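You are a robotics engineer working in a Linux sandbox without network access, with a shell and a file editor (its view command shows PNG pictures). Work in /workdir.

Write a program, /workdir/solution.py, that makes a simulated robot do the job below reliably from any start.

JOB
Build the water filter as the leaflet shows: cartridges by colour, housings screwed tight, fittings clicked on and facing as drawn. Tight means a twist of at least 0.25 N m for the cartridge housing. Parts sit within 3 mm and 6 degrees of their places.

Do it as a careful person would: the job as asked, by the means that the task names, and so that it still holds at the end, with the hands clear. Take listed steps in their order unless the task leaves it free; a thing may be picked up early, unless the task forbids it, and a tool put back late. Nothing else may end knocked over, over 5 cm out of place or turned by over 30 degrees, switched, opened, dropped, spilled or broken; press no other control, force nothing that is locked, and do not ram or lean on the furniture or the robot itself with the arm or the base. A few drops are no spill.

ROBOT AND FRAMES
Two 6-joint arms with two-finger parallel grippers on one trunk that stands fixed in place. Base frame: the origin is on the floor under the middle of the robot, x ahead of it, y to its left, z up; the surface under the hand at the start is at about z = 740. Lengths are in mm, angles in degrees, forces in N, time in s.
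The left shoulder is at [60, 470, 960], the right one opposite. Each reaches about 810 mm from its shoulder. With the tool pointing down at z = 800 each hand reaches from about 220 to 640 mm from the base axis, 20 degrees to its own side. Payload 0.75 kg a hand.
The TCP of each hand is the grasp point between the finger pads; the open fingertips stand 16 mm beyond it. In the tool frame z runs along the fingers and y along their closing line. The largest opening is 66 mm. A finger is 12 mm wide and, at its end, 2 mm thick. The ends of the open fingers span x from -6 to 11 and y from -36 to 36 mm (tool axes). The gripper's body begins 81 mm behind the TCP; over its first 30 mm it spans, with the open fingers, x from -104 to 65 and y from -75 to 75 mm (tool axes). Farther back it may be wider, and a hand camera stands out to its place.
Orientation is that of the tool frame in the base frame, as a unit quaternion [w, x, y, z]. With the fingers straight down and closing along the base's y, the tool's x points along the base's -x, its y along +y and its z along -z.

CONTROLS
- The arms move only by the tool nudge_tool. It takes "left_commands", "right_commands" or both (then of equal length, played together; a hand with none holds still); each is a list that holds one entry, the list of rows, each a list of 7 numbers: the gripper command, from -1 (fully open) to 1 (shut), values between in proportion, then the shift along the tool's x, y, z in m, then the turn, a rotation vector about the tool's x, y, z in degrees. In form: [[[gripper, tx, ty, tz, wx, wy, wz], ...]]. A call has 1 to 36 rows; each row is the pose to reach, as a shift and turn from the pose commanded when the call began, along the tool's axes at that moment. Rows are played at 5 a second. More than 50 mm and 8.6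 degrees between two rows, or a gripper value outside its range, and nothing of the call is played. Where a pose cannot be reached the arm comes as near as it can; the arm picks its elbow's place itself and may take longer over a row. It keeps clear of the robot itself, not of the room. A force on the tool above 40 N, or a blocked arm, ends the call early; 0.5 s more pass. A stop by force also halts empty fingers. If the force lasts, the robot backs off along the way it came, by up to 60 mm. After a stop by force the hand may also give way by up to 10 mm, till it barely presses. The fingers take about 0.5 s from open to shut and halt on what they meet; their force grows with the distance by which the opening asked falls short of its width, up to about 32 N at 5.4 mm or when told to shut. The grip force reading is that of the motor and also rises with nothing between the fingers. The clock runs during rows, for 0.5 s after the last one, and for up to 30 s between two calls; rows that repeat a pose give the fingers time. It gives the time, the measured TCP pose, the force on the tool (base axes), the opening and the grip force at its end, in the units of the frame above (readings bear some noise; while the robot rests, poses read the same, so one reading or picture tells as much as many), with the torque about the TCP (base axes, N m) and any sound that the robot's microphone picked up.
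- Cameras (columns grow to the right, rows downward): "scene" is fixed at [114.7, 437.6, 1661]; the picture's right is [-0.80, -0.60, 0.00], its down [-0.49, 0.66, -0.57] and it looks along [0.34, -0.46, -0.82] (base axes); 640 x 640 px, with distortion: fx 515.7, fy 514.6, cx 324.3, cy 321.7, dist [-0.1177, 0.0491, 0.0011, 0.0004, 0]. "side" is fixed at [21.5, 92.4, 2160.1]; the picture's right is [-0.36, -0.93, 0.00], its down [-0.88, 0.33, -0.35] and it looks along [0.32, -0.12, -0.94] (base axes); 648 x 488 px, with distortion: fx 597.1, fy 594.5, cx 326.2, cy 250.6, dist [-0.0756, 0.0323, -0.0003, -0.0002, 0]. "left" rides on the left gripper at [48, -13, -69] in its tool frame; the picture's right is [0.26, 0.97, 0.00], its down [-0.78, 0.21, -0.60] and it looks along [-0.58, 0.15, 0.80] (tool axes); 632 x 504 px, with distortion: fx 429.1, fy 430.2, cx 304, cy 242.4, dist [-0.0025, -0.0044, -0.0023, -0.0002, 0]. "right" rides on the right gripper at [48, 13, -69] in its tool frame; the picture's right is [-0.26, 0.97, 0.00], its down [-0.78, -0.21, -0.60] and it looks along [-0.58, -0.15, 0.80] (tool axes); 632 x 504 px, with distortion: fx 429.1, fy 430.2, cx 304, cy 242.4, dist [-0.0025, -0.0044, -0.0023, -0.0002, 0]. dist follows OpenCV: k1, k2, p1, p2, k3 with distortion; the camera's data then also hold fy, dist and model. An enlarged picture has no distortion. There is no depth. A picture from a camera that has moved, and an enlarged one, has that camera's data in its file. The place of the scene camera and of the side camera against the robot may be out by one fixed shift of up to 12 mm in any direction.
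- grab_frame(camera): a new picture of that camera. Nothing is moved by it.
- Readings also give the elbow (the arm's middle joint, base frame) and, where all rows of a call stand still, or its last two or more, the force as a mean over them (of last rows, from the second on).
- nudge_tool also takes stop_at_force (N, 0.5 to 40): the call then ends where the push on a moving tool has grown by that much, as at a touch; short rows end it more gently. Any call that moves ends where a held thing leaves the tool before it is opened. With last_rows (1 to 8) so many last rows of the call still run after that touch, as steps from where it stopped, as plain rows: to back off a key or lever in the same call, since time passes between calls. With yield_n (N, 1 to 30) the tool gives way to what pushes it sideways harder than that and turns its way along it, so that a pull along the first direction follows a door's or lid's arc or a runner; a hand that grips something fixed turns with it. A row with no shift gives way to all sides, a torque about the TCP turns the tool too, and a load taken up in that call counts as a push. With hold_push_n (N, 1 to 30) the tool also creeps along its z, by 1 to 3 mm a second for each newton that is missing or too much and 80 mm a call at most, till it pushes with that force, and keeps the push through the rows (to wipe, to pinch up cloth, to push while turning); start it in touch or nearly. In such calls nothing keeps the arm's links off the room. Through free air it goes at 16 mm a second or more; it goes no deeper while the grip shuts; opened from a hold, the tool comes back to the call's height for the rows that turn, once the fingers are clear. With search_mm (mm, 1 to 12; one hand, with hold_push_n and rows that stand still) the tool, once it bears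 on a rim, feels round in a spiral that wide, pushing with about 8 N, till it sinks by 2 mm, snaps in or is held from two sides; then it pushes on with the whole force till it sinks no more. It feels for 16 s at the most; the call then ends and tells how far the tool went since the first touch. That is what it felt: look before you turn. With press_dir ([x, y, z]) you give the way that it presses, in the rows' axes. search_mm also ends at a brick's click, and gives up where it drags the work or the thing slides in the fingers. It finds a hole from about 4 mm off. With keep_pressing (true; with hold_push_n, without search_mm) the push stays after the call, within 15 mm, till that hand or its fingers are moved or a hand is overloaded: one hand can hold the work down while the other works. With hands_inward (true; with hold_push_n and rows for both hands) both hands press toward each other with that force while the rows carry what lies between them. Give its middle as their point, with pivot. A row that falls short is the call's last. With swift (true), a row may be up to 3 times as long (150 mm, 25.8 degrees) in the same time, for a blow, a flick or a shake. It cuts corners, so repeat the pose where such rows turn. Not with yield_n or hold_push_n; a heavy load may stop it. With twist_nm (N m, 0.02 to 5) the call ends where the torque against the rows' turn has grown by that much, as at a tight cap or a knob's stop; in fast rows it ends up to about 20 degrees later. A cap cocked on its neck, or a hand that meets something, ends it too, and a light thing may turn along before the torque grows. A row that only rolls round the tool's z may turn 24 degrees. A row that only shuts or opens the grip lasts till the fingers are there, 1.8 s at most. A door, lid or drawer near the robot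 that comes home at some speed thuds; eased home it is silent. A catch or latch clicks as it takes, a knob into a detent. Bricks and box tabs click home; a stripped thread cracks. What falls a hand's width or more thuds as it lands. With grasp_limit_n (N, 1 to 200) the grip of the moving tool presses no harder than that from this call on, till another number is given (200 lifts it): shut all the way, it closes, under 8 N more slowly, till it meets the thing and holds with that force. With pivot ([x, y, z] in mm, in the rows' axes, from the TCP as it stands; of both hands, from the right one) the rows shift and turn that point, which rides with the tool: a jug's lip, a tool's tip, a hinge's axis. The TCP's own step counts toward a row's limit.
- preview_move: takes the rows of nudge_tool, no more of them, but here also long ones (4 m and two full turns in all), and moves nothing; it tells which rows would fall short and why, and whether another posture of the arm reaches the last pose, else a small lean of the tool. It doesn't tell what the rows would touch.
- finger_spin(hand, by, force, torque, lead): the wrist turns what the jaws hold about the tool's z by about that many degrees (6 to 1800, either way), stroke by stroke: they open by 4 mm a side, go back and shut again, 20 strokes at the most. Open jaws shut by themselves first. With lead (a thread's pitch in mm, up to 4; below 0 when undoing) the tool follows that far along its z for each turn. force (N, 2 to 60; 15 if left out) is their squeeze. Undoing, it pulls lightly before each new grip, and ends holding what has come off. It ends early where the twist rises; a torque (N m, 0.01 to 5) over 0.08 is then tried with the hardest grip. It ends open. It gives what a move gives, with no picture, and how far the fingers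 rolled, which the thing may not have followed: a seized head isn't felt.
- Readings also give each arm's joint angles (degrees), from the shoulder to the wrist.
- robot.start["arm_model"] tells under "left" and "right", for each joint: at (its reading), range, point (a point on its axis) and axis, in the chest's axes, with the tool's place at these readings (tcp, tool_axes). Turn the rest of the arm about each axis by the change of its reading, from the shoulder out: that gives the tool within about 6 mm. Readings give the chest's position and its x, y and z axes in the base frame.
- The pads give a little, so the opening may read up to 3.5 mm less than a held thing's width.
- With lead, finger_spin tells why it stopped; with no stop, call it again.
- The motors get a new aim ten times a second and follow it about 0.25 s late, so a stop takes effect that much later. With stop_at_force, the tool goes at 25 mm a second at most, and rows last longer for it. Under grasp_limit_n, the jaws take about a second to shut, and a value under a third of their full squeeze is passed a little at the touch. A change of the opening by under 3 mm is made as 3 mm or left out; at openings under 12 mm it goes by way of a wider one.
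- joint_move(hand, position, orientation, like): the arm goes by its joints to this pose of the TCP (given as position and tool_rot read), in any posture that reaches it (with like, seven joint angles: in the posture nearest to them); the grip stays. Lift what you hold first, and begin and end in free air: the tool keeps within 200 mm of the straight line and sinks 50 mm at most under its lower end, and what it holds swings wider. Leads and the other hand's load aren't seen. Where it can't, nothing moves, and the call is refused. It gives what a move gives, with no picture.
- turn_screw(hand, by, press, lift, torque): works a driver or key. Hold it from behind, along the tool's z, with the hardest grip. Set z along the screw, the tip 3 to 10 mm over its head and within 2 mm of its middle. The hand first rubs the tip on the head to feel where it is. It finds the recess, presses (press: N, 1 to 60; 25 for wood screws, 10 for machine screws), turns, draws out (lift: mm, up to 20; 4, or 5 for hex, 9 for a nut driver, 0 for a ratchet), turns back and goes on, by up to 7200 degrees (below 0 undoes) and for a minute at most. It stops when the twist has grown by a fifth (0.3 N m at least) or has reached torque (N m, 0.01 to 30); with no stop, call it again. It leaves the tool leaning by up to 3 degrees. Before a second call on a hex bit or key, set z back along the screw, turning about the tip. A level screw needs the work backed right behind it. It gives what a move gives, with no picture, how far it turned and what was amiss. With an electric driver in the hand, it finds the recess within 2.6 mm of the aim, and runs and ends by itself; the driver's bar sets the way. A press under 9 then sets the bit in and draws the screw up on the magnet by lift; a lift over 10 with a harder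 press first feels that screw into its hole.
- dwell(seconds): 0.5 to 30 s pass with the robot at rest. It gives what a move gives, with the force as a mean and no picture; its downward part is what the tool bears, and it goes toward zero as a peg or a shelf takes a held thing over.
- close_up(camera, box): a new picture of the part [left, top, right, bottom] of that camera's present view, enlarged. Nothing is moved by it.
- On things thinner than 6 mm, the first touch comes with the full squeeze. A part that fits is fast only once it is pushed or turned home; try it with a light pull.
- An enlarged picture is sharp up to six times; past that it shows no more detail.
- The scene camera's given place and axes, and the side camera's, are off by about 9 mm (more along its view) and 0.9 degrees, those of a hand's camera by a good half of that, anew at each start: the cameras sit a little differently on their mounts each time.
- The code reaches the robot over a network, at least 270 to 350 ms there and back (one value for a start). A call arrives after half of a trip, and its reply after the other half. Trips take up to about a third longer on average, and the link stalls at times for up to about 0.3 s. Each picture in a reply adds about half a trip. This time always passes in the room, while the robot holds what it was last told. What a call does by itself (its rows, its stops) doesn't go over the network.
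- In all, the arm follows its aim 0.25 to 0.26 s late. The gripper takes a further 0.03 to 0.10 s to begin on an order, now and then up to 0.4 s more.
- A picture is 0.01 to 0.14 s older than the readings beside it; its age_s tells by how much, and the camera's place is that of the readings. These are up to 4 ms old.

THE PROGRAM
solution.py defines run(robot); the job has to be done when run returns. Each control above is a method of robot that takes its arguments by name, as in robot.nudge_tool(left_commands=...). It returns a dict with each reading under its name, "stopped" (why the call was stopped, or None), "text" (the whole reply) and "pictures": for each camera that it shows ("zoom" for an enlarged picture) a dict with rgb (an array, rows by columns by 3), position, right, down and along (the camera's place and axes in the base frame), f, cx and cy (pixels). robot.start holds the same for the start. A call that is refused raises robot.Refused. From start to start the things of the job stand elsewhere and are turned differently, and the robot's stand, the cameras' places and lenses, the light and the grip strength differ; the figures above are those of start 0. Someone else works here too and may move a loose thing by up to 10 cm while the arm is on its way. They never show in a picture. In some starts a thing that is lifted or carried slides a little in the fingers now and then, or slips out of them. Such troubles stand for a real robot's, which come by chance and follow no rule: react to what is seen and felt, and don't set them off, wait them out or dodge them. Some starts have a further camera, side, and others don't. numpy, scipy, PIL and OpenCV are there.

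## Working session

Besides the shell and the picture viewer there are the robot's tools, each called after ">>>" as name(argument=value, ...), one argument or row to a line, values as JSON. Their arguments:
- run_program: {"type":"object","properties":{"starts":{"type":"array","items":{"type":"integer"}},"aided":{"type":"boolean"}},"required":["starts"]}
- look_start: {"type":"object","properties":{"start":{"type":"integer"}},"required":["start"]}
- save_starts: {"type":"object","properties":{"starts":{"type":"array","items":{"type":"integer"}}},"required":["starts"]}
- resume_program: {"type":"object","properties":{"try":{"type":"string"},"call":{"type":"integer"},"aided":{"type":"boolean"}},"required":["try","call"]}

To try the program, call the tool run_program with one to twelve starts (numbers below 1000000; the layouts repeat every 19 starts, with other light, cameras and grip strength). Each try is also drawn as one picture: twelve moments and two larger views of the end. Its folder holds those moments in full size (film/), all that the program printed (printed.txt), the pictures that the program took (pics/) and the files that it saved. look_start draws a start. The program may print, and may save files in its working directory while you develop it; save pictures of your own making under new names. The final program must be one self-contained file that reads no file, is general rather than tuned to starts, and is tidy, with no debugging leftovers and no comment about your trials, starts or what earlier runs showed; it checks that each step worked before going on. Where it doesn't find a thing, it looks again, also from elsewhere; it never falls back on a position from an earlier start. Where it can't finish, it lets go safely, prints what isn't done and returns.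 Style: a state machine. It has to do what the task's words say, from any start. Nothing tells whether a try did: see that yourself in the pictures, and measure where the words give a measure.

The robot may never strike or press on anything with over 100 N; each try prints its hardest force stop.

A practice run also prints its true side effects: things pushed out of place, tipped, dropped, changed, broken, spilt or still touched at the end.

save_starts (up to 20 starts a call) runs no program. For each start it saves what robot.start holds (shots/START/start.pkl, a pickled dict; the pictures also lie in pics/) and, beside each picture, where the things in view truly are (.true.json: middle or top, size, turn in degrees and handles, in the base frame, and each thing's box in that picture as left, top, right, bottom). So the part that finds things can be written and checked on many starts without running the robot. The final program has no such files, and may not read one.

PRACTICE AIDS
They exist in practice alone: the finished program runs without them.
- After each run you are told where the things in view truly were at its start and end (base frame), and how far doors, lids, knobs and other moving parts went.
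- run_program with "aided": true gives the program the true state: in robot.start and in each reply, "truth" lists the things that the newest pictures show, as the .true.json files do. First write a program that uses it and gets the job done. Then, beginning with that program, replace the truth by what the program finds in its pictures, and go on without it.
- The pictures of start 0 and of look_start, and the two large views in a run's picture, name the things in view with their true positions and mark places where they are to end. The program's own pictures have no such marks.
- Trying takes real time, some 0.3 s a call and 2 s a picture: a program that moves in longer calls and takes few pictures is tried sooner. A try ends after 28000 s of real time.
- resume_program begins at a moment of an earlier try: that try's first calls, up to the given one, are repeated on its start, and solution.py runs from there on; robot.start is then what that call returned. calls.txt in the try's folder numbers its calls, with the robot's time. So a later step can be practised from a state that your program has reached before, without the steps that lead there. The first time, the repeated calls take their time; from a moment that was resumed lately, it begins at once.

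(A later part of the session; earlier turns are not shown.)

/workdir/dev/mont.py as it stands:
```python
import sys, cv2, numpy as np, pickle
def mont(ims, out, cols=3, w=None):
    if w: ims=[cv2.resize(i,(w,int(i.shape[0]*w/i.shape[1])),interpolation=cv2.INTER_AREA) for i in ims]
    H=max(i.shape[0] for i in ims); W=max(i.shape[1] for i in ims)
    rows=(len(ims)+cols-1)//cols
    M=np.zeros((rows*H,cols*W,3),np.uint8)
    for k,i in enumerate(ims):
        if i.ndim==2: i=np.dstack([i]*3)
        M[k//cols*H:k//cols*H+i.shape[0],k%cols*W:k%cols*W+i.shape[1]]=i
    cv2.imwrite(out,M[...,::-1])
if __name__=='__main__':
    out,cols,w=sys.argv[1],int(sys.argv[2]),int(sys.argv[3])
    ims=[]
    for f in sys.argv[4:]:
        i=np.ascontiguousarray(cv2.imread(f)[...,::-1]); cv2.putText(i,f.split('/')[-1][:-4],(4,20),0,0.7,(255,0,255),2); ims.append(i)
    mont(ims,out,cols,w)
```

```bash
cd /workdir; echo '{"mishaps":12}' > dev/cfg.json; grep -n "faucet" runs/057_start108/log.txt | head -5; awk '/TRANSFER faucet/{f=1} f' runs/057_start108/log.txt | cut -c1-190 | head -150
```

```text
216: 912  2126 TRANSFER faucet right from [ 472. -422.  753.] tilt 97 at 40 lean 47 w 10.8 -> STAND [ 419. -328.  750.] tilt 0 lean 50 cost 10.3
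218: 916  2158   observe faucet q0.53 s0.48 n5 [ 0.7  0.6 -0.5  0.1  0.  -0.6]
220: 921  2167   load faucet q0.67/0.72 s0.53 [ 0.1 -0.2 -1.5 -0.6 -3.3  1.3] w 9.8
221: 923  2176   load faucet q0.68/0.69 s0.94 [-1.4 -1.  -1.  -2.   1.9  1.8] w 9.8
225: 925  2180   load faucet q0.67/0.72 s0.94 [-0.5 -0.1  0.1 -0.2  0.2 -0.2] w 9.8
 912  2126 TRANSFER faucet right from [ 472. -422.  753.] tilt 97 at 40 lean 47 w 10.8 -> STAND [ 419. -328.  750.] tilt 0 lean 50 cost 10.3
 913  2146   jaws 23 -> 23.0 [-2.   0.   3.3]
 916  2158   observe faucet q0.53 s0.48 n5 [ 0.7  0.6 -0.5  0.1  0.  -0.6]
 919  2165   jaws 0 -> 9.8 [ 0.1 -0.5  0.5]
 921  2167   load faucet q0.67/0.72 s0.53 [ 0.1 -0.2 -1.5 -0.6 -3.3  1.3] w 9.8
 923  2176   load faucet q0.68/0.69 s0.94 [-1.4 -1.  -1.  -2.   1.9  1.8] w 9.8
 923  2176   host stand q0.74 s0.96 n1 [-0.7  1.5 -0.5  0.2 -0.1 -0. ]
 923  2176   rel [-0.2 -3.3 39.6 -2.3  1.9  1.9]
 924  2180   bring [ 0.   0.  20.3] miss [-0.1 -0.7 -0.4 -0.   0.2 -0. ] n 1
 925  2180   load faucet q0.67/0.72 s0.94 [-0.5 -0.1  0.1 -0.2  0.2 -0.2] w 9.8
 925  2180   host stand q0.72 s0.82 n1 [-0.7  1.3 -0.4  0.2 -0.1  0. ]
 925  2180   rel [-0.6 -0.6 19.8 -0.1  0.4 -0.2]
 926  2183   bring [ 0.   0.  17.8] miss [ 0.3  0.   0.5  0.1 -0.1  0.2] n 1
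 927  2184   lower 12.8 F0.0 [ 0.3 -0.6 11.5 -0.1 -0.1  0.1] F [-3.9 -0.6  1.8] w 9.8
 928  2186   lower 7.3 F0.0 [ 0.5  0.2  6.7 -0.1 -0.2 -0. ] F [-4.4 -0.9  2.5] w 9.8
 929  2187   lower 1.8 F0.0 [ 1.1  0.7  3.8 -0.  -0.3  0.3] F [-6.5 -0.7  8.4] w 9.8
 930  2189   lower -2.0 F0.0 [ 3.1  2.   3.2  0.4 -0.8  0.1] F [-6.  -0.7 11. ] w 9.8
 932  2192   jaws 23 -> 22.8 [0.1 0.1 0.1]
 935  2198   jaws 66.0 -> 65.8 [-0.4 -1.5  0.5]
 943  2219   PIN faucet q0.79 s4.00 [  0.8  -0.1   2.9  -7.6   1.6 146.5]
 943  2219   cpu set_down 5
 943  2219 TRANSFER faucet right from [ 392. -309.  815.] tilt 6 at 40 lean 32 w 10.8 -> SEAT [554. -79. 779.] tilt 0 lean 30 cost 2.0
 944  2224   jaws 23 -> 22.8 [0.1 0.9 0.4]
 946  2229   observe faucet q0.90 s0.72 n0 [0.3 0.1 0.6 0.2 0.3 0. ]
 949  2236   jaws 0 -> 9.8 [ 0.5 -0.4  0.6]
 953  2240   load faucet q0.57/0.57 s0.47 [ 0.  -0.2  0.1  0.3  0.   0.1] w 9.8
 955  2247   load faucet q0.42/0.43 s0.70 [ 0.8  2.2 -0.6  2.1 -1.8  1.4] w 9.8
 955  2247   host base q0.77 s0.08 n1 [ 0.4 -0.1  0.   0.1 -0.1  0. ]
 955  2247   rel [ 0.5  3.9 43.9  2.3 -2.1  1.3]
 957  2253 MISHAP mount the hand is held up
 957  2253 RECOVER
 962  2268   load faucet q0.29/0.49 s0.94 [0. 0. 0. 0. 0. 0.] w 10.1
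 962  2268 MISHAP set_down the faucet is not seen in the fingers
 962  2268 RECOVER
 966  2274   load faucet q0.33/0.40 s0.88 [0. 0. 0. 0. 0. 0.] w 9.8
 966  2274 MISHAP set_down the faucet is not seen in the fingers
 966  2274 RECOVER
 970  2280   load faucet q0.35/0.45 s0.88 [ 4.4 -1.6  1.  -2.2 -5.3 -0.5] w 9.8
 970  2280   host stand q0.68 s0.95 n1 [-0.1  0.8 -0.3  0.2 -0.1 -0. ]
 970  2280   rel [ 4.8 -0.2 42.3 -2.1 -5.2 -0.7]
 972  2286 MISHAP set_down the hand is held up
 972  2286 RECOVER
 977  2298   load faucet q0.30/0.35 s0.42 [0. 0. 0. 0. 0. 0.] w 9.8
 977  2298   host stand q0.70 s0.88 n1 [-0.3  0.8 -0.3  0.1 -0.   0. ]
 977  2298   rel [-8.  -4.9 24.9 -1.1  2.   0.6]
 979  2303   bring [ 0.   0.  20.3] miss [ 0.6  1.3  1.9 -0.2 -0.3  0.6] n 2
 980  2303   load faucet q0.32/0.43 s0.46 [0. 0. 0. 0. 0. 0.] w 9.8
 980  2303   host stand q0.68 s0.82 n1 [-0.2  0.7 -0.3  0.1 -0.1 -0. ]
 980  2303   rel [ 0.5  1.4 22.1 -0.2 -0.3  0.6]
 982  2308   bring [ 0.   0.  17.8] miss [ 0.3  2.9  3.3  0.4 -0.5  0.3] n 2
 983  2310   lower 15.6 F0.0 [ 1.1  2.7 20.5  0.5 -0.5  0.4] F [-9.3 -2.  20.1] w 9.8
 985  2311   load faucet q0.41/0.71 s0.44 [-3.1  4.9 -2.2  2.9  1.2 -0.8] w 9.8
 985  2311   host stand q0.73 s0.80 n1 [-0.1  0.6 -0.2  0.2 -0.1 -0. ]
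 985  2311   rel [-4.3  5.7 15.8  3.2  1.4 -0.9]
 993  2328   bring [ 0.   0.  17.8] miss [-2.5 -1.9 -1.8 -0.1  0.5 -0.1] n 8
 994  2329   lower 10.5 F0.0 [-1.1 -0.6  9.7 -0.1  0.2 -0.3] F [-3.3 -4.1  2. ] w 9.8
 995  2331   lower 5.0 F0.0 [-1.1 -0.7  4.2 -0.3  0.3 -0.2] F [1.7 0.3 1.8] w 9.8
 996  2332   lower -0.5 F0.0 [-0.8 -0.7 -0.1 -0.2  0.1 -0.1] F [-1.4 -1.   6.4] w 9.8
 997  2334   lower -2.0 F0.0 [-0.1 -1.  -0.2 -0.4 -0.   0.1] F [-4.   0.2 10.2] w 9.8
 999  2336   jaws 23 -> 22.8 [-0.2 -0.  -0.2]
1002  2344   jaws 66.0 -> 66.0 [-0.2  0.7 -0.1]
1004  2347    !!  heard: thud
1009  2360   PIN faucet q0.13 s3.95 [   0.9    0.6    2.4    4.8    1.1 -106.9]
1009  2360 MISHAP set_down the faucet is not on its pin
1009  2360   cpu set_down 7
1009  2360 RECOVER
1015  2379   locate q0.83 s0.60 [ 0.2  0.2 -0.7 -0.1 -0.1  0.2] 
1015  2379 SEARCH
1023  2401   locate q0.68 s0.53 [ 0.6  1.   0.1 -0.2 -0.1  0. ] 
1023  2401   find [('faucet', None)]
1023  2401   cpu search 39
1023  2401 SEARCH
1086  2595   locate q0.84 s1.10 [ 0.9 -0.7  0.2  0.3 -0.3 -0.1] 
1086  2595   find [('faucet', [371.0, -549.0, 752.0])]
1086  2595   cpu search 147
1086  2595   cpu choose 14
1086  2595 TRANSFER faucet right from [ 371. -549.  752.] tilt 97 at 51 lean 17 w 10.8 -> SEAT [554. -79. 779.] tilt 0 lean 80 cost 5.2
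1088  2633   jaws 23 -> 23.0 [ 0.  -1.1 -0. ]
1090  2638   observe faucet q0.55 s0.42 n5 [ 0.2 -0.7  0.2  0.1 -0.   1.2]
1094  2647   jaws 0 -> 9.8 [-0.3  0.3 -0.3]
1096  2649   load faucet q0.64/0.76 s0.75 [-1.2  2.3 -3.  -0.4 -0.5  0.7] w 9.8
1099  2661   load faucet q0.55/0.81 s0.93 [-2.3  0.8  2.2  1.1 -0.7 -1.4] w 9.8
1099  2661   host base q0.90 s0.09 n1 [ 0.4 -0.3  0.   0.1  0.   0.1]
1099  2661   rel [-2.8  1.7 42.3  1.  -0.8 -1.3]
1100  2665   bring [ 0.   0.  20.8] miss [-0.2 -0.7 -1.9 -0.2  0.1 -0.3] n 1
1101  2665   load faucet q0.75/0.79 s0.93 [ 0.2  0.2 -0.4 -0.3 -0.1  0.1] w 9.8
1101  2665   host base q0.85 s0.07 n1 [ 0.4 -0.1 -0.   0.  -0.1  0.1]
1101  2665   rel [ 0.1 -0.8 18.4 -0.4  0.  -0.2]
1101  2665   bring [ 0.   0.  18.3] miss [ 0.1 -0.8  0.1 -0.4  0.  -0.2] n 0
1102  2668   lower 12.9 F0.0 [-0.3  0.3 12.8 -0.1  0.1  0.1] F [-2.9 -4.3  2.9] w 9.8
1103  2670   lower 7.4 F0.0 [-0.4 -0.1  7.  -0.1  0.1  0.1] F [-3.8 -4.5  3.1] w 9.8
1104  2671   lower 1.9 F0.0 [-0.6 -0.2  2.5 -0.   0.   0.1] F [-3.4 -3.7  3. ] w 9.8
1105  2673   lower -2.0 F0.0 [ 1.   0.2  1.7  0.4 -0.3 -0.1] F [-6.9 -6.8  6.7] w 9.8
1107  2676   jaws 23 -> 22.8 [ 0.2 -0.   0. ]
1110  2682   jaws 66.0 -> 66.0 [-0.2 -0.3 -0. ]
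1118  2702   locate q0.71 s0.69 [ 1.6 -0.7 -0.6  0.2 -0.1 -0.2] moved
1118  2702   PIN faucet q0.78 s4.00 [ 0.  -0.   0.1 -0.3  1.1  0.1]
1118  2702 TRANSFER faucet right from [ 561. -107.  844.] tilt 1 at 40 lean 29 w 10.8 -> SEAT [555. -80. 779.] tilt 0 lean 30 cost 3.1
1119  2709   jaws 23 -> 22.8 [-0.2  0.5  0.5]
1122  2720   observe faucet q0.79 s0.73 n0 [-1.  -0.2  1.   0.1 -0.4  0.1]
1125  2727   jaws 0 -> 9.8 [0.3 0.7 0.7]
1125  2727 PUSH
1126  2727   load faucet q0.75/0.77 s0.68 [ 1.   1.4 -0.1  1.8 -0.7 -2. ] w 9.8
1126  2727   host base q0.77 s0.08 n1 [-0.9  0.5 -0.   0.1 -0.   0. ]
1126  2727   rel [ 1.   1.   1.2  1.5  0.  -1.8]
1127  2730   lower 1.2 F0.0 [ 0.8  0.8  2.1  0.6  0.  -0.6] F [-7.1 -5.9  2.3] w 9.8
1128  2730   load faucet q0.75/0.75 s0.68 [ 0.4  0.3 -0.   0.4 -0.3  1.2] w 9.8
1128  2730   host base q0.83 s0.08 n1 [-1.1  0.3  0.1  0.1 -0.   0.2]
1128  2730   rel [ 1.1  1.1  2.1  0.9 -0.3  0.5]
1129  2734   lower -3.0 F12 [-1.2 -1.1  1.   0.2  0.3 -0.3] F [-4.1 -4.3 15.3] w 9.8
1130  2736   lower -3.0 F17 [-1.5 -1.3  0.8 -0.1  0.6 -0.7] F [-3.  -3.6 18.2] w 9.8
1131  2737    !!  heard: snap
1131  2737   lower -3.0 F21 [-2.3 -1.4 -0.4 -0.4  0.7 -0.4] F [16.5 12.5 22.6] w 9.8
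1133  2740   jaws 23 -> 22.8 [0.4 0.1 0.5]
1136  2748   jaws 66.0 -> 66.0 [ 0.6 -0.8  1.5]
1143  2766   locate q0.80 s0.98 [-1.4  0.4 -0.4 -0.1 -0.3  0.1] moved
1143  2766   cpu confirm 5
1143  2766 TRANSFER cap right from [ 682. -234.  752.] tilt 0 at 12 lean 30 w 29 -> SEAT [494. -90. 779.] tilt 0 lean 30 cost 0.9
1144  2772   jaws 41 -> 41.0 [-0.6 -1.  -0.1]
1147  2785   observe cap q0.89 s1.00 n1 [-0.4 -0.3 -0.1  0.  -0.1 -0. ]
1150  2792   jaws 0 -> 28.1 [ 0.2 -0.1 -0.1]
1152  2794   load cap q0.94 s0.97 [ 0.3  0.  -0.2  0.   0.  -0. ] w 28.1
1154  2800   load cap q0.67/1.00 s0.91 [ 0.2  0.1 -2.1 -0.1  0.1  0. ] w 28.1
1154  2800   host base q0.88 s0.07 n1 [-0.  -0.8  0.  -0.  -0.  -0. ]
1154  2800   rel [-0.6  4.5 38.8  0.4  0.   0.5]
1155  2804   bring [ 0.   0.  20.8] miss [-0.2 -0.3 -1.8 -0.1  0.1  0.1] n 1
1156  2804   load cap q1.00 s0.91 [-0.   0.  -0.2  0.   0.   0. ] w 28.1
1156  2804   host base q0.87 s0.06 n1 [ 0.2 -1.   0.1 -0.  -0.  -0. ]
1156  2804   rel [-0.6 -0.1 18.8 -0.1  0.1  0.1]
1156  2804   bring [ 0.   0.  18.3] miss [-0.6 -0.1  0.5 -0.1  0.1  0.1] n 0
1157  2806   lower 13.3 F0.0 [-0.9 -0.6 14.2 -0.3  0.2  0. ] F [-3.  -3.3  4.7] w 28.1
1158  2808   lower 7.8 F0.0 [-0.   0.3  9.6 -0.1  0.   0.1] F [0.5 0.3 2.5] w 28.1
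1159  2809   lower 2.3 F0.0 [-0.   0.5  3.9 -0.2  0.   0. ] F [-0.4  0.1  2.2] w 28.1
1160  2810   lower -2.0 F0.0 [-0.2  0.5  0.6 -0.3  0.   0.3] F [-0.3 -0.4  2.6] w 28.1
1161  2812   lower -3.0 F12 [-0.3 -0.1 -0.4 -0.2 -0.  -0.3] F [ 6.3  7.6 13.5] w 28.1
1162  2814   lower -3.0 F17 [-0.5 -0.1 -0.5 -0.3 -0.1 -0.4] F [ 8.4 10.5 16.8] w 28.1
1163  2815    !!  heard: snap
1163  2815   lower -3.0 F21 [-1.6 -0.1 -1.5 -0.5  0.1  0.1] F [15.3 15.9 16.1] w 28.1
1165  2818   jaws 41 -> 41.0 [-1.2 -0.9 -0.6]
1168  2825   jaws 66.0 -> 66.0 [-0.5  0.3  1. ]
1172  2836   locate q0.70 s0.63 [-0.3 -1.1  0.4 -0.3 -0.2 -0.1] 
1182  2867 AUDIT cap q0.73 s0.93 [-0.1 -1.   0.4  0.8  0.5 -0. ]
1182  2867 AUDIT faucet q0.76 s2.69 [ 0.3 -1.3  0.1 -0.2  0.3  0.4]
1192  2900 AUDIT gauge q0.81 s3.97 [ 0.4 -0.  -0.4  0.3  0.3 -0.4]
1192  2900 AUDIT elbow q0.87 s3.33 [ 0.3  0.3 -0.4  0.6  0.6 -0.8]
1193  2914 END seated 19 mishaps 6
```

View /workdir/runs/057_start108/film.png

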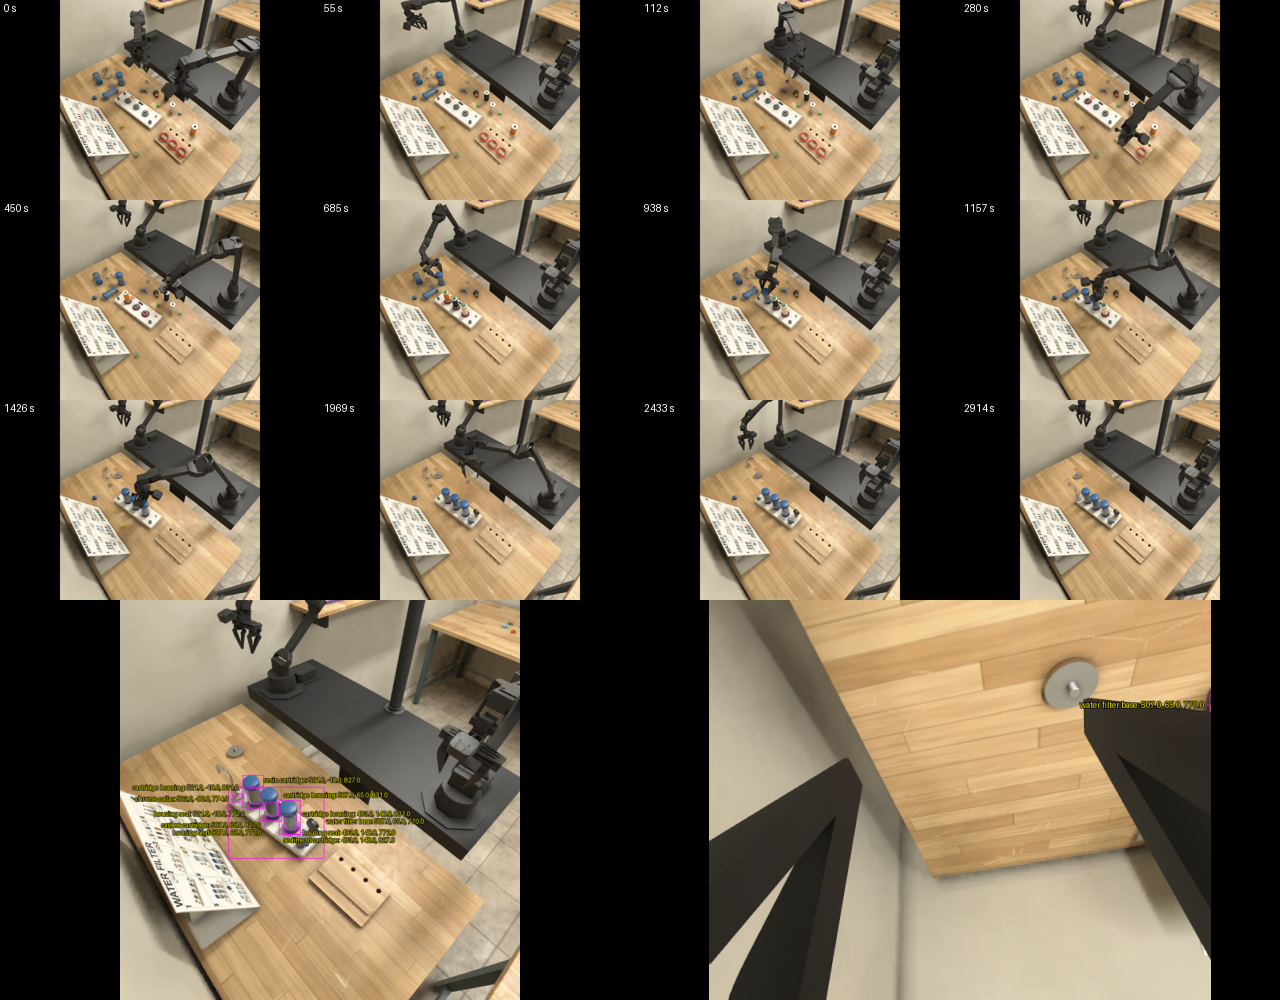

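```bash
cd /workdir; ls runs/057_start108/p09[4-9]*.jpg | tr '\n' ' '; python3 dev/mont.py v/a.png 3 520 runs/057_start108/p0946obs_faucet.jpg runs/057_start108/p0953look_faucet.jpg runs/057_start108/p0955look_faucet.jpg runs/057_start108/p0962look_faucet.jpg runs/057_start108/p0970look_faucet.jpg runs/057_start108/p0985look_faucet.jpg; sed -n 1,230p src/f_arm.py
```

```text
runs/057_start108/p0943pin_faucet.jpg runs/057_start108/p0946obs_faucet.jpg runs/057_start108/p0953look_faucet.jpg runs/057_start108/p0955look_faucet.jpg runs/057_start108/p0962look_faucet.jpg runs/057_start108/p0966look_faucet.jpg runs/057_start108/p0970look_faucet.jpg runs/057_start108/p0977look_faucet.jpg runs/057_start108/p0980look_faucet.jpg runs/057_start108/p0985look_faucet.jpg 

# ---------------------------------------------------------------- the arms

ERROR_SPREAD = np.array([2.0] * 6 + [4.0] * 3 + [0.5] * 3 + [4.0] * 3 + [0.3] * 3)
JOINT_STIFFNESS = np.array([43, 265, 227, 78, 37, 10.4])
RUN_UP = np.array([0.2, 0.6, 0.7, 0.4, 0.5, 0.4])
TOUCH = 10.0


class Mishap(Exception):
    """Something did not go as planned."""


def slack(hand, q):
    """Middle and half width of the band in which each joint rests beside its aim."""
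    T, elbow, wrist, axes = chain(hand, q)
    reach = (np.array([elbow, wrist, T[:3, 3]]) - SHOULDER[hand])[:, :2] @ unit((wrist - SHOULDER[hand])[:2])
    shoulder = max(reach @ [1.1e-3, 1.55e-3, 1.0e-3], 0.4)
    forearm = (reach - reach[0]) @ [0, 1.55e-3, 1.0e-3]
    roll, pitch = axes[3:5] @ np.cross(Z, T[:3, 2])
    middle = np.array([0, 0.15 + 0.93 * shoulder, 0.36 * forearm, 0.44 * roll, 0.06 + 0.24 * pitch, 0])
    return middle, np.array([0.15, 0.3 + 0.61 * shoulder, 0.45, 0.12, 0.2, 0.13])


def stride(hand, a, b, pace):
    """How many rows a move of the joints takes, at so many mm to the row."""
    T = forward(hand, np.linspace(a, b, 9))
    steps = difference(T[:-1], T[1:]) * 8
    return max(norm(steps[:, :3]).max() / pace, norm(steps[:, 3:]).max() / 7.5, abs(b - a).max() / 9)


class Arm:
    """One arm: its readings, the errors of these readings, and moves that allow for its friction."""

    def __init__(self, rig, hand):
        self.rig, self.hand = rig, hand
        self.errors = np.zeros(18)
        self.grip = -1.0
        self.read(rig.robot.start)
        self.aim, self.doubt = self.q, 1.0
        view = View(rig.robot.start["pictures"][hand])
        self.mount, self.wood = inverse(forward(hand, self.q)) @ view.pose, view.wood

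    def read(self, reply):
        """Takes the joint angles, sharpened by the finer reading of the pose."""
        w, x, y, z = reply[self.hand + "_tool_rot"]
        T = pose(reply[self.hand + "_position"], Rotation.from_quat([x, y, z, w]).as_matrix())
        q = np.delete(np.array(reply[self.hand + "_joint angles"], float), 2)
        weight = np.array([20, 20, 20, 12, 12, 12.0])
        J = jacobian(self.hand, q) * weight[:, None]
        miss = difference(forward(self.hand, q), T) * weight
        self.q = q + np.linalg.solve(J.T @ J + 900 * np.eye(6), J.T @ miss)
        self.width = reply[self.hand + "_grip_width"]
        self.force = np.array(reply[self.hand + "_contact_force"])
        self.torque = np.array(reply[self.hand + "_ft_torque"])

    def stand(self, errors):
        return moved(np.eye(4), errors[12:], SHOULDER[self.hand])

    def tool_at(self, q, errors=None):
        errors = self.errors if errors is None else errors
        return self.stand(errors) @ forward(self.hand, q + errors[:6])

    def lens(self, errors=None):
        """The pose of the hand's camera in the tool frame."""
        return moved(self.mount, (self.errors if errors is None else errors)[6:12], self.mount[:3, 3])

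    def camera_at(self, q):
        return self.tool_at(q) @ self.lens()

    def joints(self, T):
        """The joint readings at which the tool truly has these poses."""
        return joints_for(self.hand, inverse(self.stand(self.errors)) @ T) - self.errors[:6]

    def nearest(self, T, q):
        """The joint readings for a tool pose; beyond the arm's range, those near q that bring the fingertips there."""
        exact = self.joints(T)
        if ((exact > JOINT_LIMITS[:, 0]) & (exact < JOINT_LIMITS[:, 1])).all():
            return exact
        return least_squares(lambda q: difference(self.tool_at(q), T, TIP) * [1, 1, 1, 0.4, 0.4, 0.4],
                             np.clip(q, *JOINT_RANGE.T), bounds=JOINT_LIMITS.T, max_nfev=30).x

    @property
    def tool(self):
        return self.tool_at(self.q)

    @property
    def shape(self):
        return hand_shape(self.hand, round(self.width))

    @property
    def screens(self):
        """The hand and the links, as things that may hide others."""
        joints = [SHOULDER[self.hand], *chain(self.hand, self.q)[1:3]]
        links = [Cylinder(pose(a, align(Z, unit(b - a))), 40, -20, norm(b - a) + 20) for a, b in zip(joints, joints[1:])]
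        return [(self.shape, self.tool), (Shape(solids=links).finish(), np.eye(4))]

    def look(self):
        """A picture from the hand's camera."""
        view = View(self.rig.call("grab_frame", camera=self.hand)["pictures"][self.hand], self.wood)
        view.arm, view.q, view.pose = self, self.q, self.camera_at(self.q)
        view.screens = [(fingers_shape(round(self.width)), self.tool)]
        return view

    def send(self, aims, **options):
        """Plays joint aims as rows; a stop on the way is a mishap."""
        for first in range(0, len(aims), 36):
            part = np.array(aims[first:first + 36])
            steps = inverse(forward(self.hand, self.aim)) @ forward(self.hand, part)
            rows = np.c_[np.full(len(part), self.grip), steps[:, :3, 3] / 1000, rot_vector(steps)]
            reply = self.rig.call("nudge_tool", **{self.hand + "_commands": [rows.tolist()]}, **options)
            self.aim = part[-1]
            if reply["stopped"] or "out of reach" in reply["text"]:
                self.aim, self.doubt = self.q - slack(self.hand, self.q)[0], 8.0
                raise Mishap(reply["stopped"] or "the arm fell short")

    def follow(self, path, pace=35.0, push=None, free=True, **options):
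        """Goes through joint readings, each aim set past the friction; push is a force on top of that."""
        if not (joint_margin(np.array(path)) > -4).all():
            raise Mishap("a pose is out of reach")
        middle, half = slack(self.hand, self.q)
        side = np.clip((self.aim + middle - self.q) / half, -1, 1)
        aims, last = [self.aim], self.q

        def head_for(q):
            middle, half = slack(self.hand, q)
            aim = q - middle + half * side
            if push is not None:
                aim += push @ jacobian(self.hand, q)[:3] / 1000 / np.radians(np.radians(JOINT_STIFFNESS))
            count = max(stride(self.hand, aims[-1], aim, 42 if push is None else 14), stride(self.hand, last, q, pace))
            aims.extend(np.linspace(aims[-1], aim, int(count) + 2)[1:])

        for index, q in enumerate(path):
            moving = abs(q - last) > 0.05
            side = np.where(moving, np.sign(q - last), side)
            if index == 0:
                head_for(last)
            head_for(q)
            last = q
        self.doubt += 0.08 + min(abs(last - self.q).max() / 40, 1)
        self.send(aims[1:] + aims[-1:], **options)
        if free and push is None:
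            middle, half = slack(self.hand, self.q)
            found = (self.aim + middle - self.q) / half
            self.doubt /= 1 + self.doubt
            self.aim = self.aim + self.doubt * half * (np.where(moving, side, np.clip(found, -1, 1)) - found)

    def line(self, T, step=8.0):
        """Joint readings along the straight way to a tool pose."""
        start, path = self.tool, [self.q]
        way = difference(start, T)
        for share in np.linspace(0, 1, int(max(norm(way[:3]) / step, norm(way[3:]) / 5)) + 2)[1:]:
            path.append(self.nearest(moved(start, way * share, start[:3, 3]), path[-1]))
        return path[1:]

    def glide(self, T, step=8.0, **options):
        self.follow(self.line(T, step), **options)

    def settle(self, T, point=TIP, within=(0.9, 1.5), way=-Z, tries=4):
        """Brings a point of the tool within (level, height) of a pose. Each try takes the same run-up,
        so that every joint ends on a known side of its friction."""
        goal = self.nearest(T, self.q)
        run_up = self.nearest(shifted(T, -5 * way), goal) - goal
        run_up = np.where(run_up < 0, -1, 1) * np.maximum(abs(run_up), RUN_UP)
        for count in range(tries + 4):
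            miss = difference(self.tool, T, point)
            if norm(miss[:2]) < within[0] and abs(miss[2]) < within[1] and norm(miss[3:]) < 0.9:
                return
            if count >= tries and norm(miss[:3]) < 3.5:
                return
            self.follow([*self.line(self.tool_at(goal + run_up)), goal])
            if count and self.force[2] > TOUCH:
                break
        if norm(difference(self.tool, T, point)[:3]) > 6:
            raise Mishap("the hand is held up")

    def relax(self):
        """Takes the aim back to where friction alone holds the joints."""
        middle, half = slack(self.hand, self.q)
        aim = self.q - middle + np.clip(self.aim + middle - self.q, -half, half) / 2
        self.send(np.linspace(self.aim, aim, int(stride(self.hand, self.aim, aim, 42)) + 2)[1:])

    def seek(self):
        """Lets the robot feel round for a hole under the load. Only a stop tells where that leaves the aim,
        so a seek in vain is followed by a light touch."""
        down = -forward(self.hand, self.aim)[2, :3]
        with suppress(Mishap):
            self.send([self.aim] * 6, hold_push_n=6, search_mm=4, press_dir=down.tolist())
            self.send([joints_for(self.hand, shifted(forward(self.hand, self.aim), -Z * depth)) for depth in (3, 6, 9)],
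                      stop_at_force=0.5)
            self.aim, self.doubt = self.q, 8.0

    def jaws(self, width, limit=200.0, rows=3):
        self.grip = float(np.clip(1 - 2 * width / OPEN, -1, 1))
        self.send([self.aim] * rows, grasp_limit_n=limit)


class Rig:
    """The robot, with both arms kept up to date by every reply."""

    def __init__(self, robot):
        self.robot, self.clicked = robot, False
        self.arms = {hand: Arm(self, hand) for hand in HANDS}
        self.scene = View(robot.start["pictures"]["scene"])

    def call(self, control, **arguments):
        try:
            reply = getattr(self.robot, control)(**arguments)
        except self.robot.Refused as refusal:
            raise Mishap(f"a call was refused: {refusal}") from refusal
        self.clicked |= bool(re.search("heard.*(snap|click)", reply["text"]))
        for arm in self.arms.values():
            if arm.hand + "_position" in reply:
                arm.read(reply)
        return reply

    def overlook(self, point, radius):
        """An enlarged picture from the scene camera of what lies round a point."""
        scene = self.scene
        half = scene.size * np.clip(radius * scene.scale(point) / scene.size.min(), 1 / 12, 0.45)
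        middle = np.clip(scene.pixels(point), half, scene.size - half)
        box = np.r_[middle - half, middle + half].round().astype(int).tolist()
        view = View(self.call("close_up", camera="scene", box=box)["pictures"]["zoom"], scene.wood)
        view.pose, view.far = scene.pose, True
        view.screens = [screen for arm in self.arms.values() for screen in arm.screens]
        return view
```

View /workdir/v/a.png

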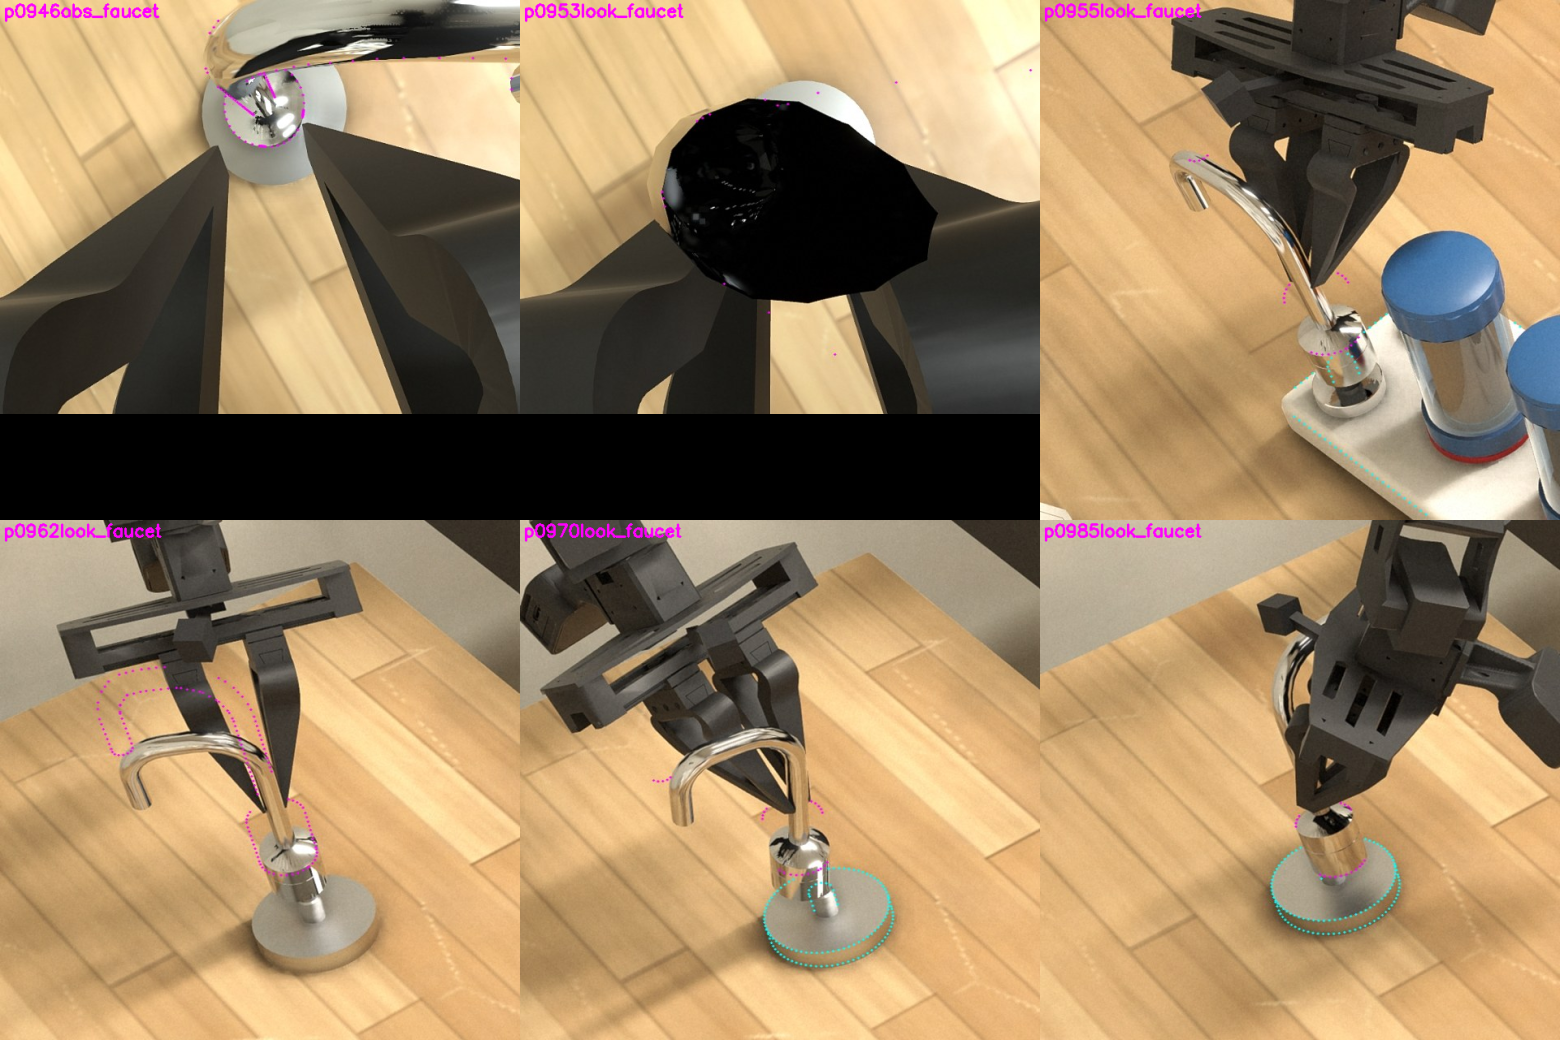

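```bash
cd /workdir; cat dev/t40.py; echo ------; cat dev/t47.py; echo ------; sed -n 1,200p src/d_vision.py
```

```text
from lk import *
def show(run,n,kind,out):
    views,W,args=finds(run,n); miss=[t for t in W.of(kind) if t.pose is None]
    W.find(views,*args); t=([m for m in miss if m.pose is not None]+miss)[-1 if all(m.pose is not None for m in miss) else 0]; print(run,n,kind,None if t.pose is None else (t.centre.round(1),'tilt',angle(t.pose[:3,2],Z).round(1),'axis',t.pose[:3,2].round(2),'y',t.pose[:3,1].round(2),judge(views,kind,t.pose,W.others(t)).quality))
    if t.pose is None: return
    c=t.centre; ims=[]
    for v in sorted(views,key=lambda v:-v.scale(c)*v.inside(v.pixels(c),40))[:4]:
        u=v.pixels(c); r=int(max(t.shape.size*1.8,45)*v.scale(c)); K=320/(2*r)
        M=np.float32([[K,0,160-K*u[0]],[0,K,160-K*u[1]]]); im=cv2.warpAffine(v.rgb,M,(320,320),flags=cv2.INTER_CUBIC)
        for p in Outline(v,t.shape,t.pose,W.others(t)).pixels: p=(p-u)*K+160; cv2.circle(im,(int(p[0]*16),int(p[1]*16)),14,(255,0,255),-1,cv2.LINE_AA,4)
        ims.append(im)
    out.append(np.hstack(ims))
if __name__=='__main__':
    out=[]; a=sys.argv[1:]
    for k in range(0,len(a),3): show(a[k],int(a[k+1]),a[k+2],out)
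    cv2.imwrite('/workdir/v/a.png',np.vstack(out)[...,::-1])
------
"""chance that a thing moved by someone can no longer be picked (terrain: all as at the survey, plus what is seated before its step)"""
from dry import *
rng=np.random.default_rng(0)
for run in sys.argv[1:]:
    job=job_from(run); W=job.world; arms=job.worker.arms; out=[]; tot=0; n=0
    for th in W.loose():
        if th.kind=='seal': continue
        n+=1; r=min(norm(th.centre[:2]-s[:2]) for s in SHOULDER.values())
        if r<640: continue
        P=th.pose; terr=Terrain(W,th); bad=0; ok=0; rs=[]
        for k in range(200):
            d=rng.uniform(45,100)*about(2,rng.uniform(0,360))[:,0]; T=shifted(P,d); pts=apply(T,th.shape.cloud)
            if terr.room[cells(pts,2)].min()<8 or W.inland[cells(pts)].min()<10: continue
            th.pose=T; c=pick_cost(arms,th,terr).min(); ok+=1
            if c==np.inf: bad+=1; rs.append(int(min(norm(th.centre[:2]-s[:2]) for s in SHOULDER.values())))
            if ok==16: break
        th.pose=P; tot+=bad/max(ok,1); out.append(f'{th.kind[:4]} r{r:.0f} {bad}/{ok} {sorted(rs)[:1]+sorted(rs)[-1:]}')
    print(run,int(run.split('start')[1])%19,f'P={tot/n:.3f}','; '.join(out),flush=True)
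------


# ---------------------------------------------------------------- vision

def wood_tint(rgb, guess=None):
    """The tint of the table in a picture: near a guess, or else that of the warmest large area."""
    pixels = rgb[::8, ::8].reshape(-1, 3)
    tints = tint(pixels)
    lit = tints[:, 2] > min(4, np.median(tints[:, 2]))
    if guess is None:
        order = np.argsort(tints[lit, 0] - tints[lit, 1])
        guess = np.median(tints[lit][order[int(0.72 * len(order)):int(0.94 * len(order))]], 0)
    for _ in range(2):
        near = lit & (pixels[:, 0] < BURNT) & (norm(tints[:, :2] - guess[:2]) < 0.08)
        guess = np.median(tints[near], 0) if near.mean() > 0.05 else guess
    return guess


class View:
    """A picture with the pose of its camera."""

    def __init__(self, picture, wood=None):
        self.rgb = np.ascontiguousarray(picture["rgb"], np.uint8)
        self.size = np.array(self.rgb.shape[1::-1])
        self.focal = np.array([picture["f"], picture.get("fy", picture["f"])], float)
        self.middle = np.array([picture["cx"], picture["cy"]], float)
        self.lens = np.array(picture.get("dist", np.zeros(5)), float)
        u, _, v = np.linalg.svd(np.array([picture["right"], picture["down"], picture["along"]]).T)
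        self.pose = pose(picture["position"], u @ v)
        self.screens, self.far = [], False
        self.wood = wood_tint(self.rgb, wood)

    @property
    def eye(self):
        return self.pose[:3, 3]

    def pixels(self, points):
        q = (points - self.eye) @ self.pose[:3, :3]
        x = q[..., :2] / np.maximum(q[..., 2:], 1e-2)
        if self.lens.any():
            k1, k2, p1, p2, k3 = self.lens
            r, a, b = np.minimum(dot(x, x), 2), x[..., 0], x[..., 1]
            x = x * (1 + r * (k1 + r * (k2 + r * k3)))[..., None] + np.stack(
                [2 * p1 * a * b + p2 * (r + 2 * a * a), p1 * (r + 2 * b * b) + 2 * p2 * a * b], -1)
        return x * self.focal + self.middle

    def scale(self, point):
        """Pixels for each mm at a point."""
        return self.focal[0] / max((point - self.eye) @ self.pose[:3, 2], 10)

    def inside(self, pixels, border=4):
        return ((pixels >= border) & (pixels < self.size - 1 - border)).all(-1)

    def hidden(self, points, others, grow=1.0):
        """Which points lie behind the other things, given as (shape, pose)."""
        hidden = np.zeros(len(points), bool)
        rays = unit(points - self.eye)
        for shape, T in [*others, *self.screens]:
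            centre = apply(T, shape.centre) - self.eye
            near = ~hidden & (norm(np.cross(rays, centre)) < shape.size + 3)
            if near.any():
                into = inverse(T)
                start = points[near] - rays[near] * (grow + 1.5)
                hidden[near] = shape.hides(apply(into, start), apply(into, self.eye), grow)
        return hidden

    def sample(self, pixels):
        pixels = pixels.astype(np.float32)
        return cv2.remap(self.rgb, pixels[..., 0], pixels[..., 1], cv2.INTER_LINEAR,
                         borderMode=cv2.BORDER_REPLICATE).astype(np.float32)

    def tints(self, rgb):
        """The tints of pixels; an overexposed one is taken to lie between wood and white."""
        u, v, level = np.moveaxis(tint(rgb) - self.wood, -1, 0)
        v = np.where(rgb[..., 1] > BURNT, np.minimum(v, 0.3), v)
        return np.stack([np.where(rgb[..., 0] > BURNT, np.maximum(u, np.minimum(-0.7 * v, 0)), u), v, level], -1)

    def likeness(self, rgb, colour):
        """How well pixels match a colour, in the light or in the shade; chrome may mirror anything."""
        tints = self.tints(rgb)
        match = np.maximum(likeness(tints, colour), 0.9 * likeness(tints + np.float32(Z * 0.6), colour))
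        return np.maximum(match, 0.6 * (colour == COLOURS.index("chrome")))

    def shows(self, shape, T, others):
        """How well each mark of a shape that is in sight has its colour."""
        marks = shape.marks[~shape.hides(shape.marks[:, :3], apply(inverse(T), self.eye), -3.5)]
        points = apply(T, marks[:, :3])
        pixels = self.pixels(points)
        match = self.likeness(self.sample(pixels[None])[0], marks[:, 3].astype(int))
        return match[self.inside(pixels) & ~self.hidden(points, others)]


class Outline:
    """The edge samples of a shape at a pose that a view should show."""

    def __init__(self, view, shape, T, others=()):
        points, along, outward, colours, shown = shape.edges(apply(inverse(T), view.eye))
        index = np.flatnonzero(shown)
        self.whole = max(len(index), 1)
        points = apply(T, points[index])
        pixels = view.pixels(points)
        keep = view.inside(pixels)
        keep[keep] = ~view.hidden(points[keep], others)
        self.index = index[keep]
        self.points, self.pixels, self.colours = points[keep], pixels[keep], colours[self.index]
        along, outward = (view.pixels(self.points + 0.05 * v[self.index] @ T[:3, :3].T) - self.pixels
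                          for v in (along, outward))
        normals = unit(np.c_[along[:, 1], -along[:, 0]])
        self.normals = normals * np.where(dot(outward, normals) < 0, -1, 1)[:, None]
        self.view = view

    def __len__(self):
        return len(self.index)

    def measure(self, reach, depth):
        """Offset along each normal to the likeliest edge within reach, its contrast, and how well
        the colour fits at that depth within it."""
        steps = np.arange(-reach - depth, reach + 3, dtype=float)
        line = self.pixels[:, None] + self.normals[:, None] * steps[:, None]
        along = self.normals[:, None, ::-1] * [1.5, -1.5]
        profile = sum(self.view.sample(line + k * along) for k in (-1, 0, 1)) / 3
        colour = self.view.likeness(profile[:, :2 * reach + 1], self.colours[:, None])
        profile, steps = profile[:, depth - 2:], steps[depth:-2]
        slope = norm(profile[:, 2:] - profile[:, :-2]) * 160 / (profile[:, 1:-1].mean(2) + 40)
        before, here, after = slope[:, :-2], slope[:, 1:-1], slope[:, 2:]
        peaks = here * (here >= after) * (here > before)
        best = (np.sqrt(np.minimum(peaks, 60)) * (0.4 + colour) * np.exp(-(steps / reach) ** 2)).argmax(1)
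        pick = np.arange(len(best)), best
        bend = np.minimum(before[pick] - 2 * here[pick] + after[pick], -1e-6)
        return steps[best] + np.clip((before[pick] - after[pick]) / (2 * bend), -1, 1), peaks[pick], colour[pick]

    def gradient(self, centre):
        """Pixels along each normal for each mm and degree that the shape moves; from afar, distance doesn't show."""
        base = self.pixels
        shift = np.stack([dot(self.view.pixels(self.points + 0.01 * e) - base, self.normals) / 0.01
                          for e in np.eye(3)], 1)
        ray = unit(centre - self.view.eye) * self.view.far
        return np.hstack([shift - np.outer(shift @ ray, ray), np.radians(np.cross(self.points - centre, shift))])


class Fit:
    """A fitted pose, the share of edges that agree with it, and its information matrix."""

    def __init__(self, T, quality=0.0, seen=0.0, information=np.zeros((6, 6))):
        self.pose, self.quality, self.seen, self.information = T, quality, seen, information


def fit_pose(views, shape, T, stiffness, others=(), reach=4.0, anchor=None, rounds=8, pivot=None):
    """Moves a shape onto the edges in the views; stiffness ties it, about a pivot, to the anchor pose.
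    The outline may also swell a little, so that its size is not taken for its distance."""
    anchor, pivot = T if anchor is None else anchor, shape.centre if pivot is None else pivot
    stiffness = np.diag(np.r_[stiffness, 16] + 1e-3)
    fit = Fit(T)
    for share in np.minimum(np.geomspace(1.4, 0.15, rounds), 1):
        centre = apply(T, pivot)
        rows, whole = [], 0
        for view in views:
            outline = Outline(view, shape, T, others)
            whole += outline.whole
            if len(outline):
                scale = view.scale(apply(T, shape.centre))
                span = int(np.clip(reach * share * scale, 3, 30))
                fine = max(1.0, 0.3 * scale)
                sizes = np.tile([scale, max(span / 4, 0.8 * fine), fine], (len(outline), 1))
                rows.append(np.c_[outline.gradient(centre), sizes, *outline.measure(span, int(2.5 + 0.6 * scale))])
        if sum(map(len, rows)) < 10:
            return Fit(T)
        rows = np.vstack(rows)
        J, (spread, fine, offset, contrast, colour) = rows[:, :7], rows[:, 7:].T
        pull = stiffness @ np.r_[difference(T, anchor, pivot), 0]
        step = np.zeros(7)
        for _ in range(4):
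            weight = np.minimum(contrast / 20, 1) * (0.3 + 0.7 * colour) / 4 / (spread ** 2 + (offset - J @ step) ** 2)
            information = J.T @ (J * weight[:, None])
            step = np.linalg.solve(information + stiffness, J.T @ (weight * offset) + pull)
        T = moved(T, step[:6], centre)
        agree = (abs(offset - J @ step) < 1.2 * fine) & (contrast > 6)
        fit = Fit(T, (agree * (0.4 + 0.6 * colour)).mean(), len(rows) / whole, information[:6, :6])
    return fit


def best(fits):
    return max(fits, key=lambda fit: fit.quality)
```

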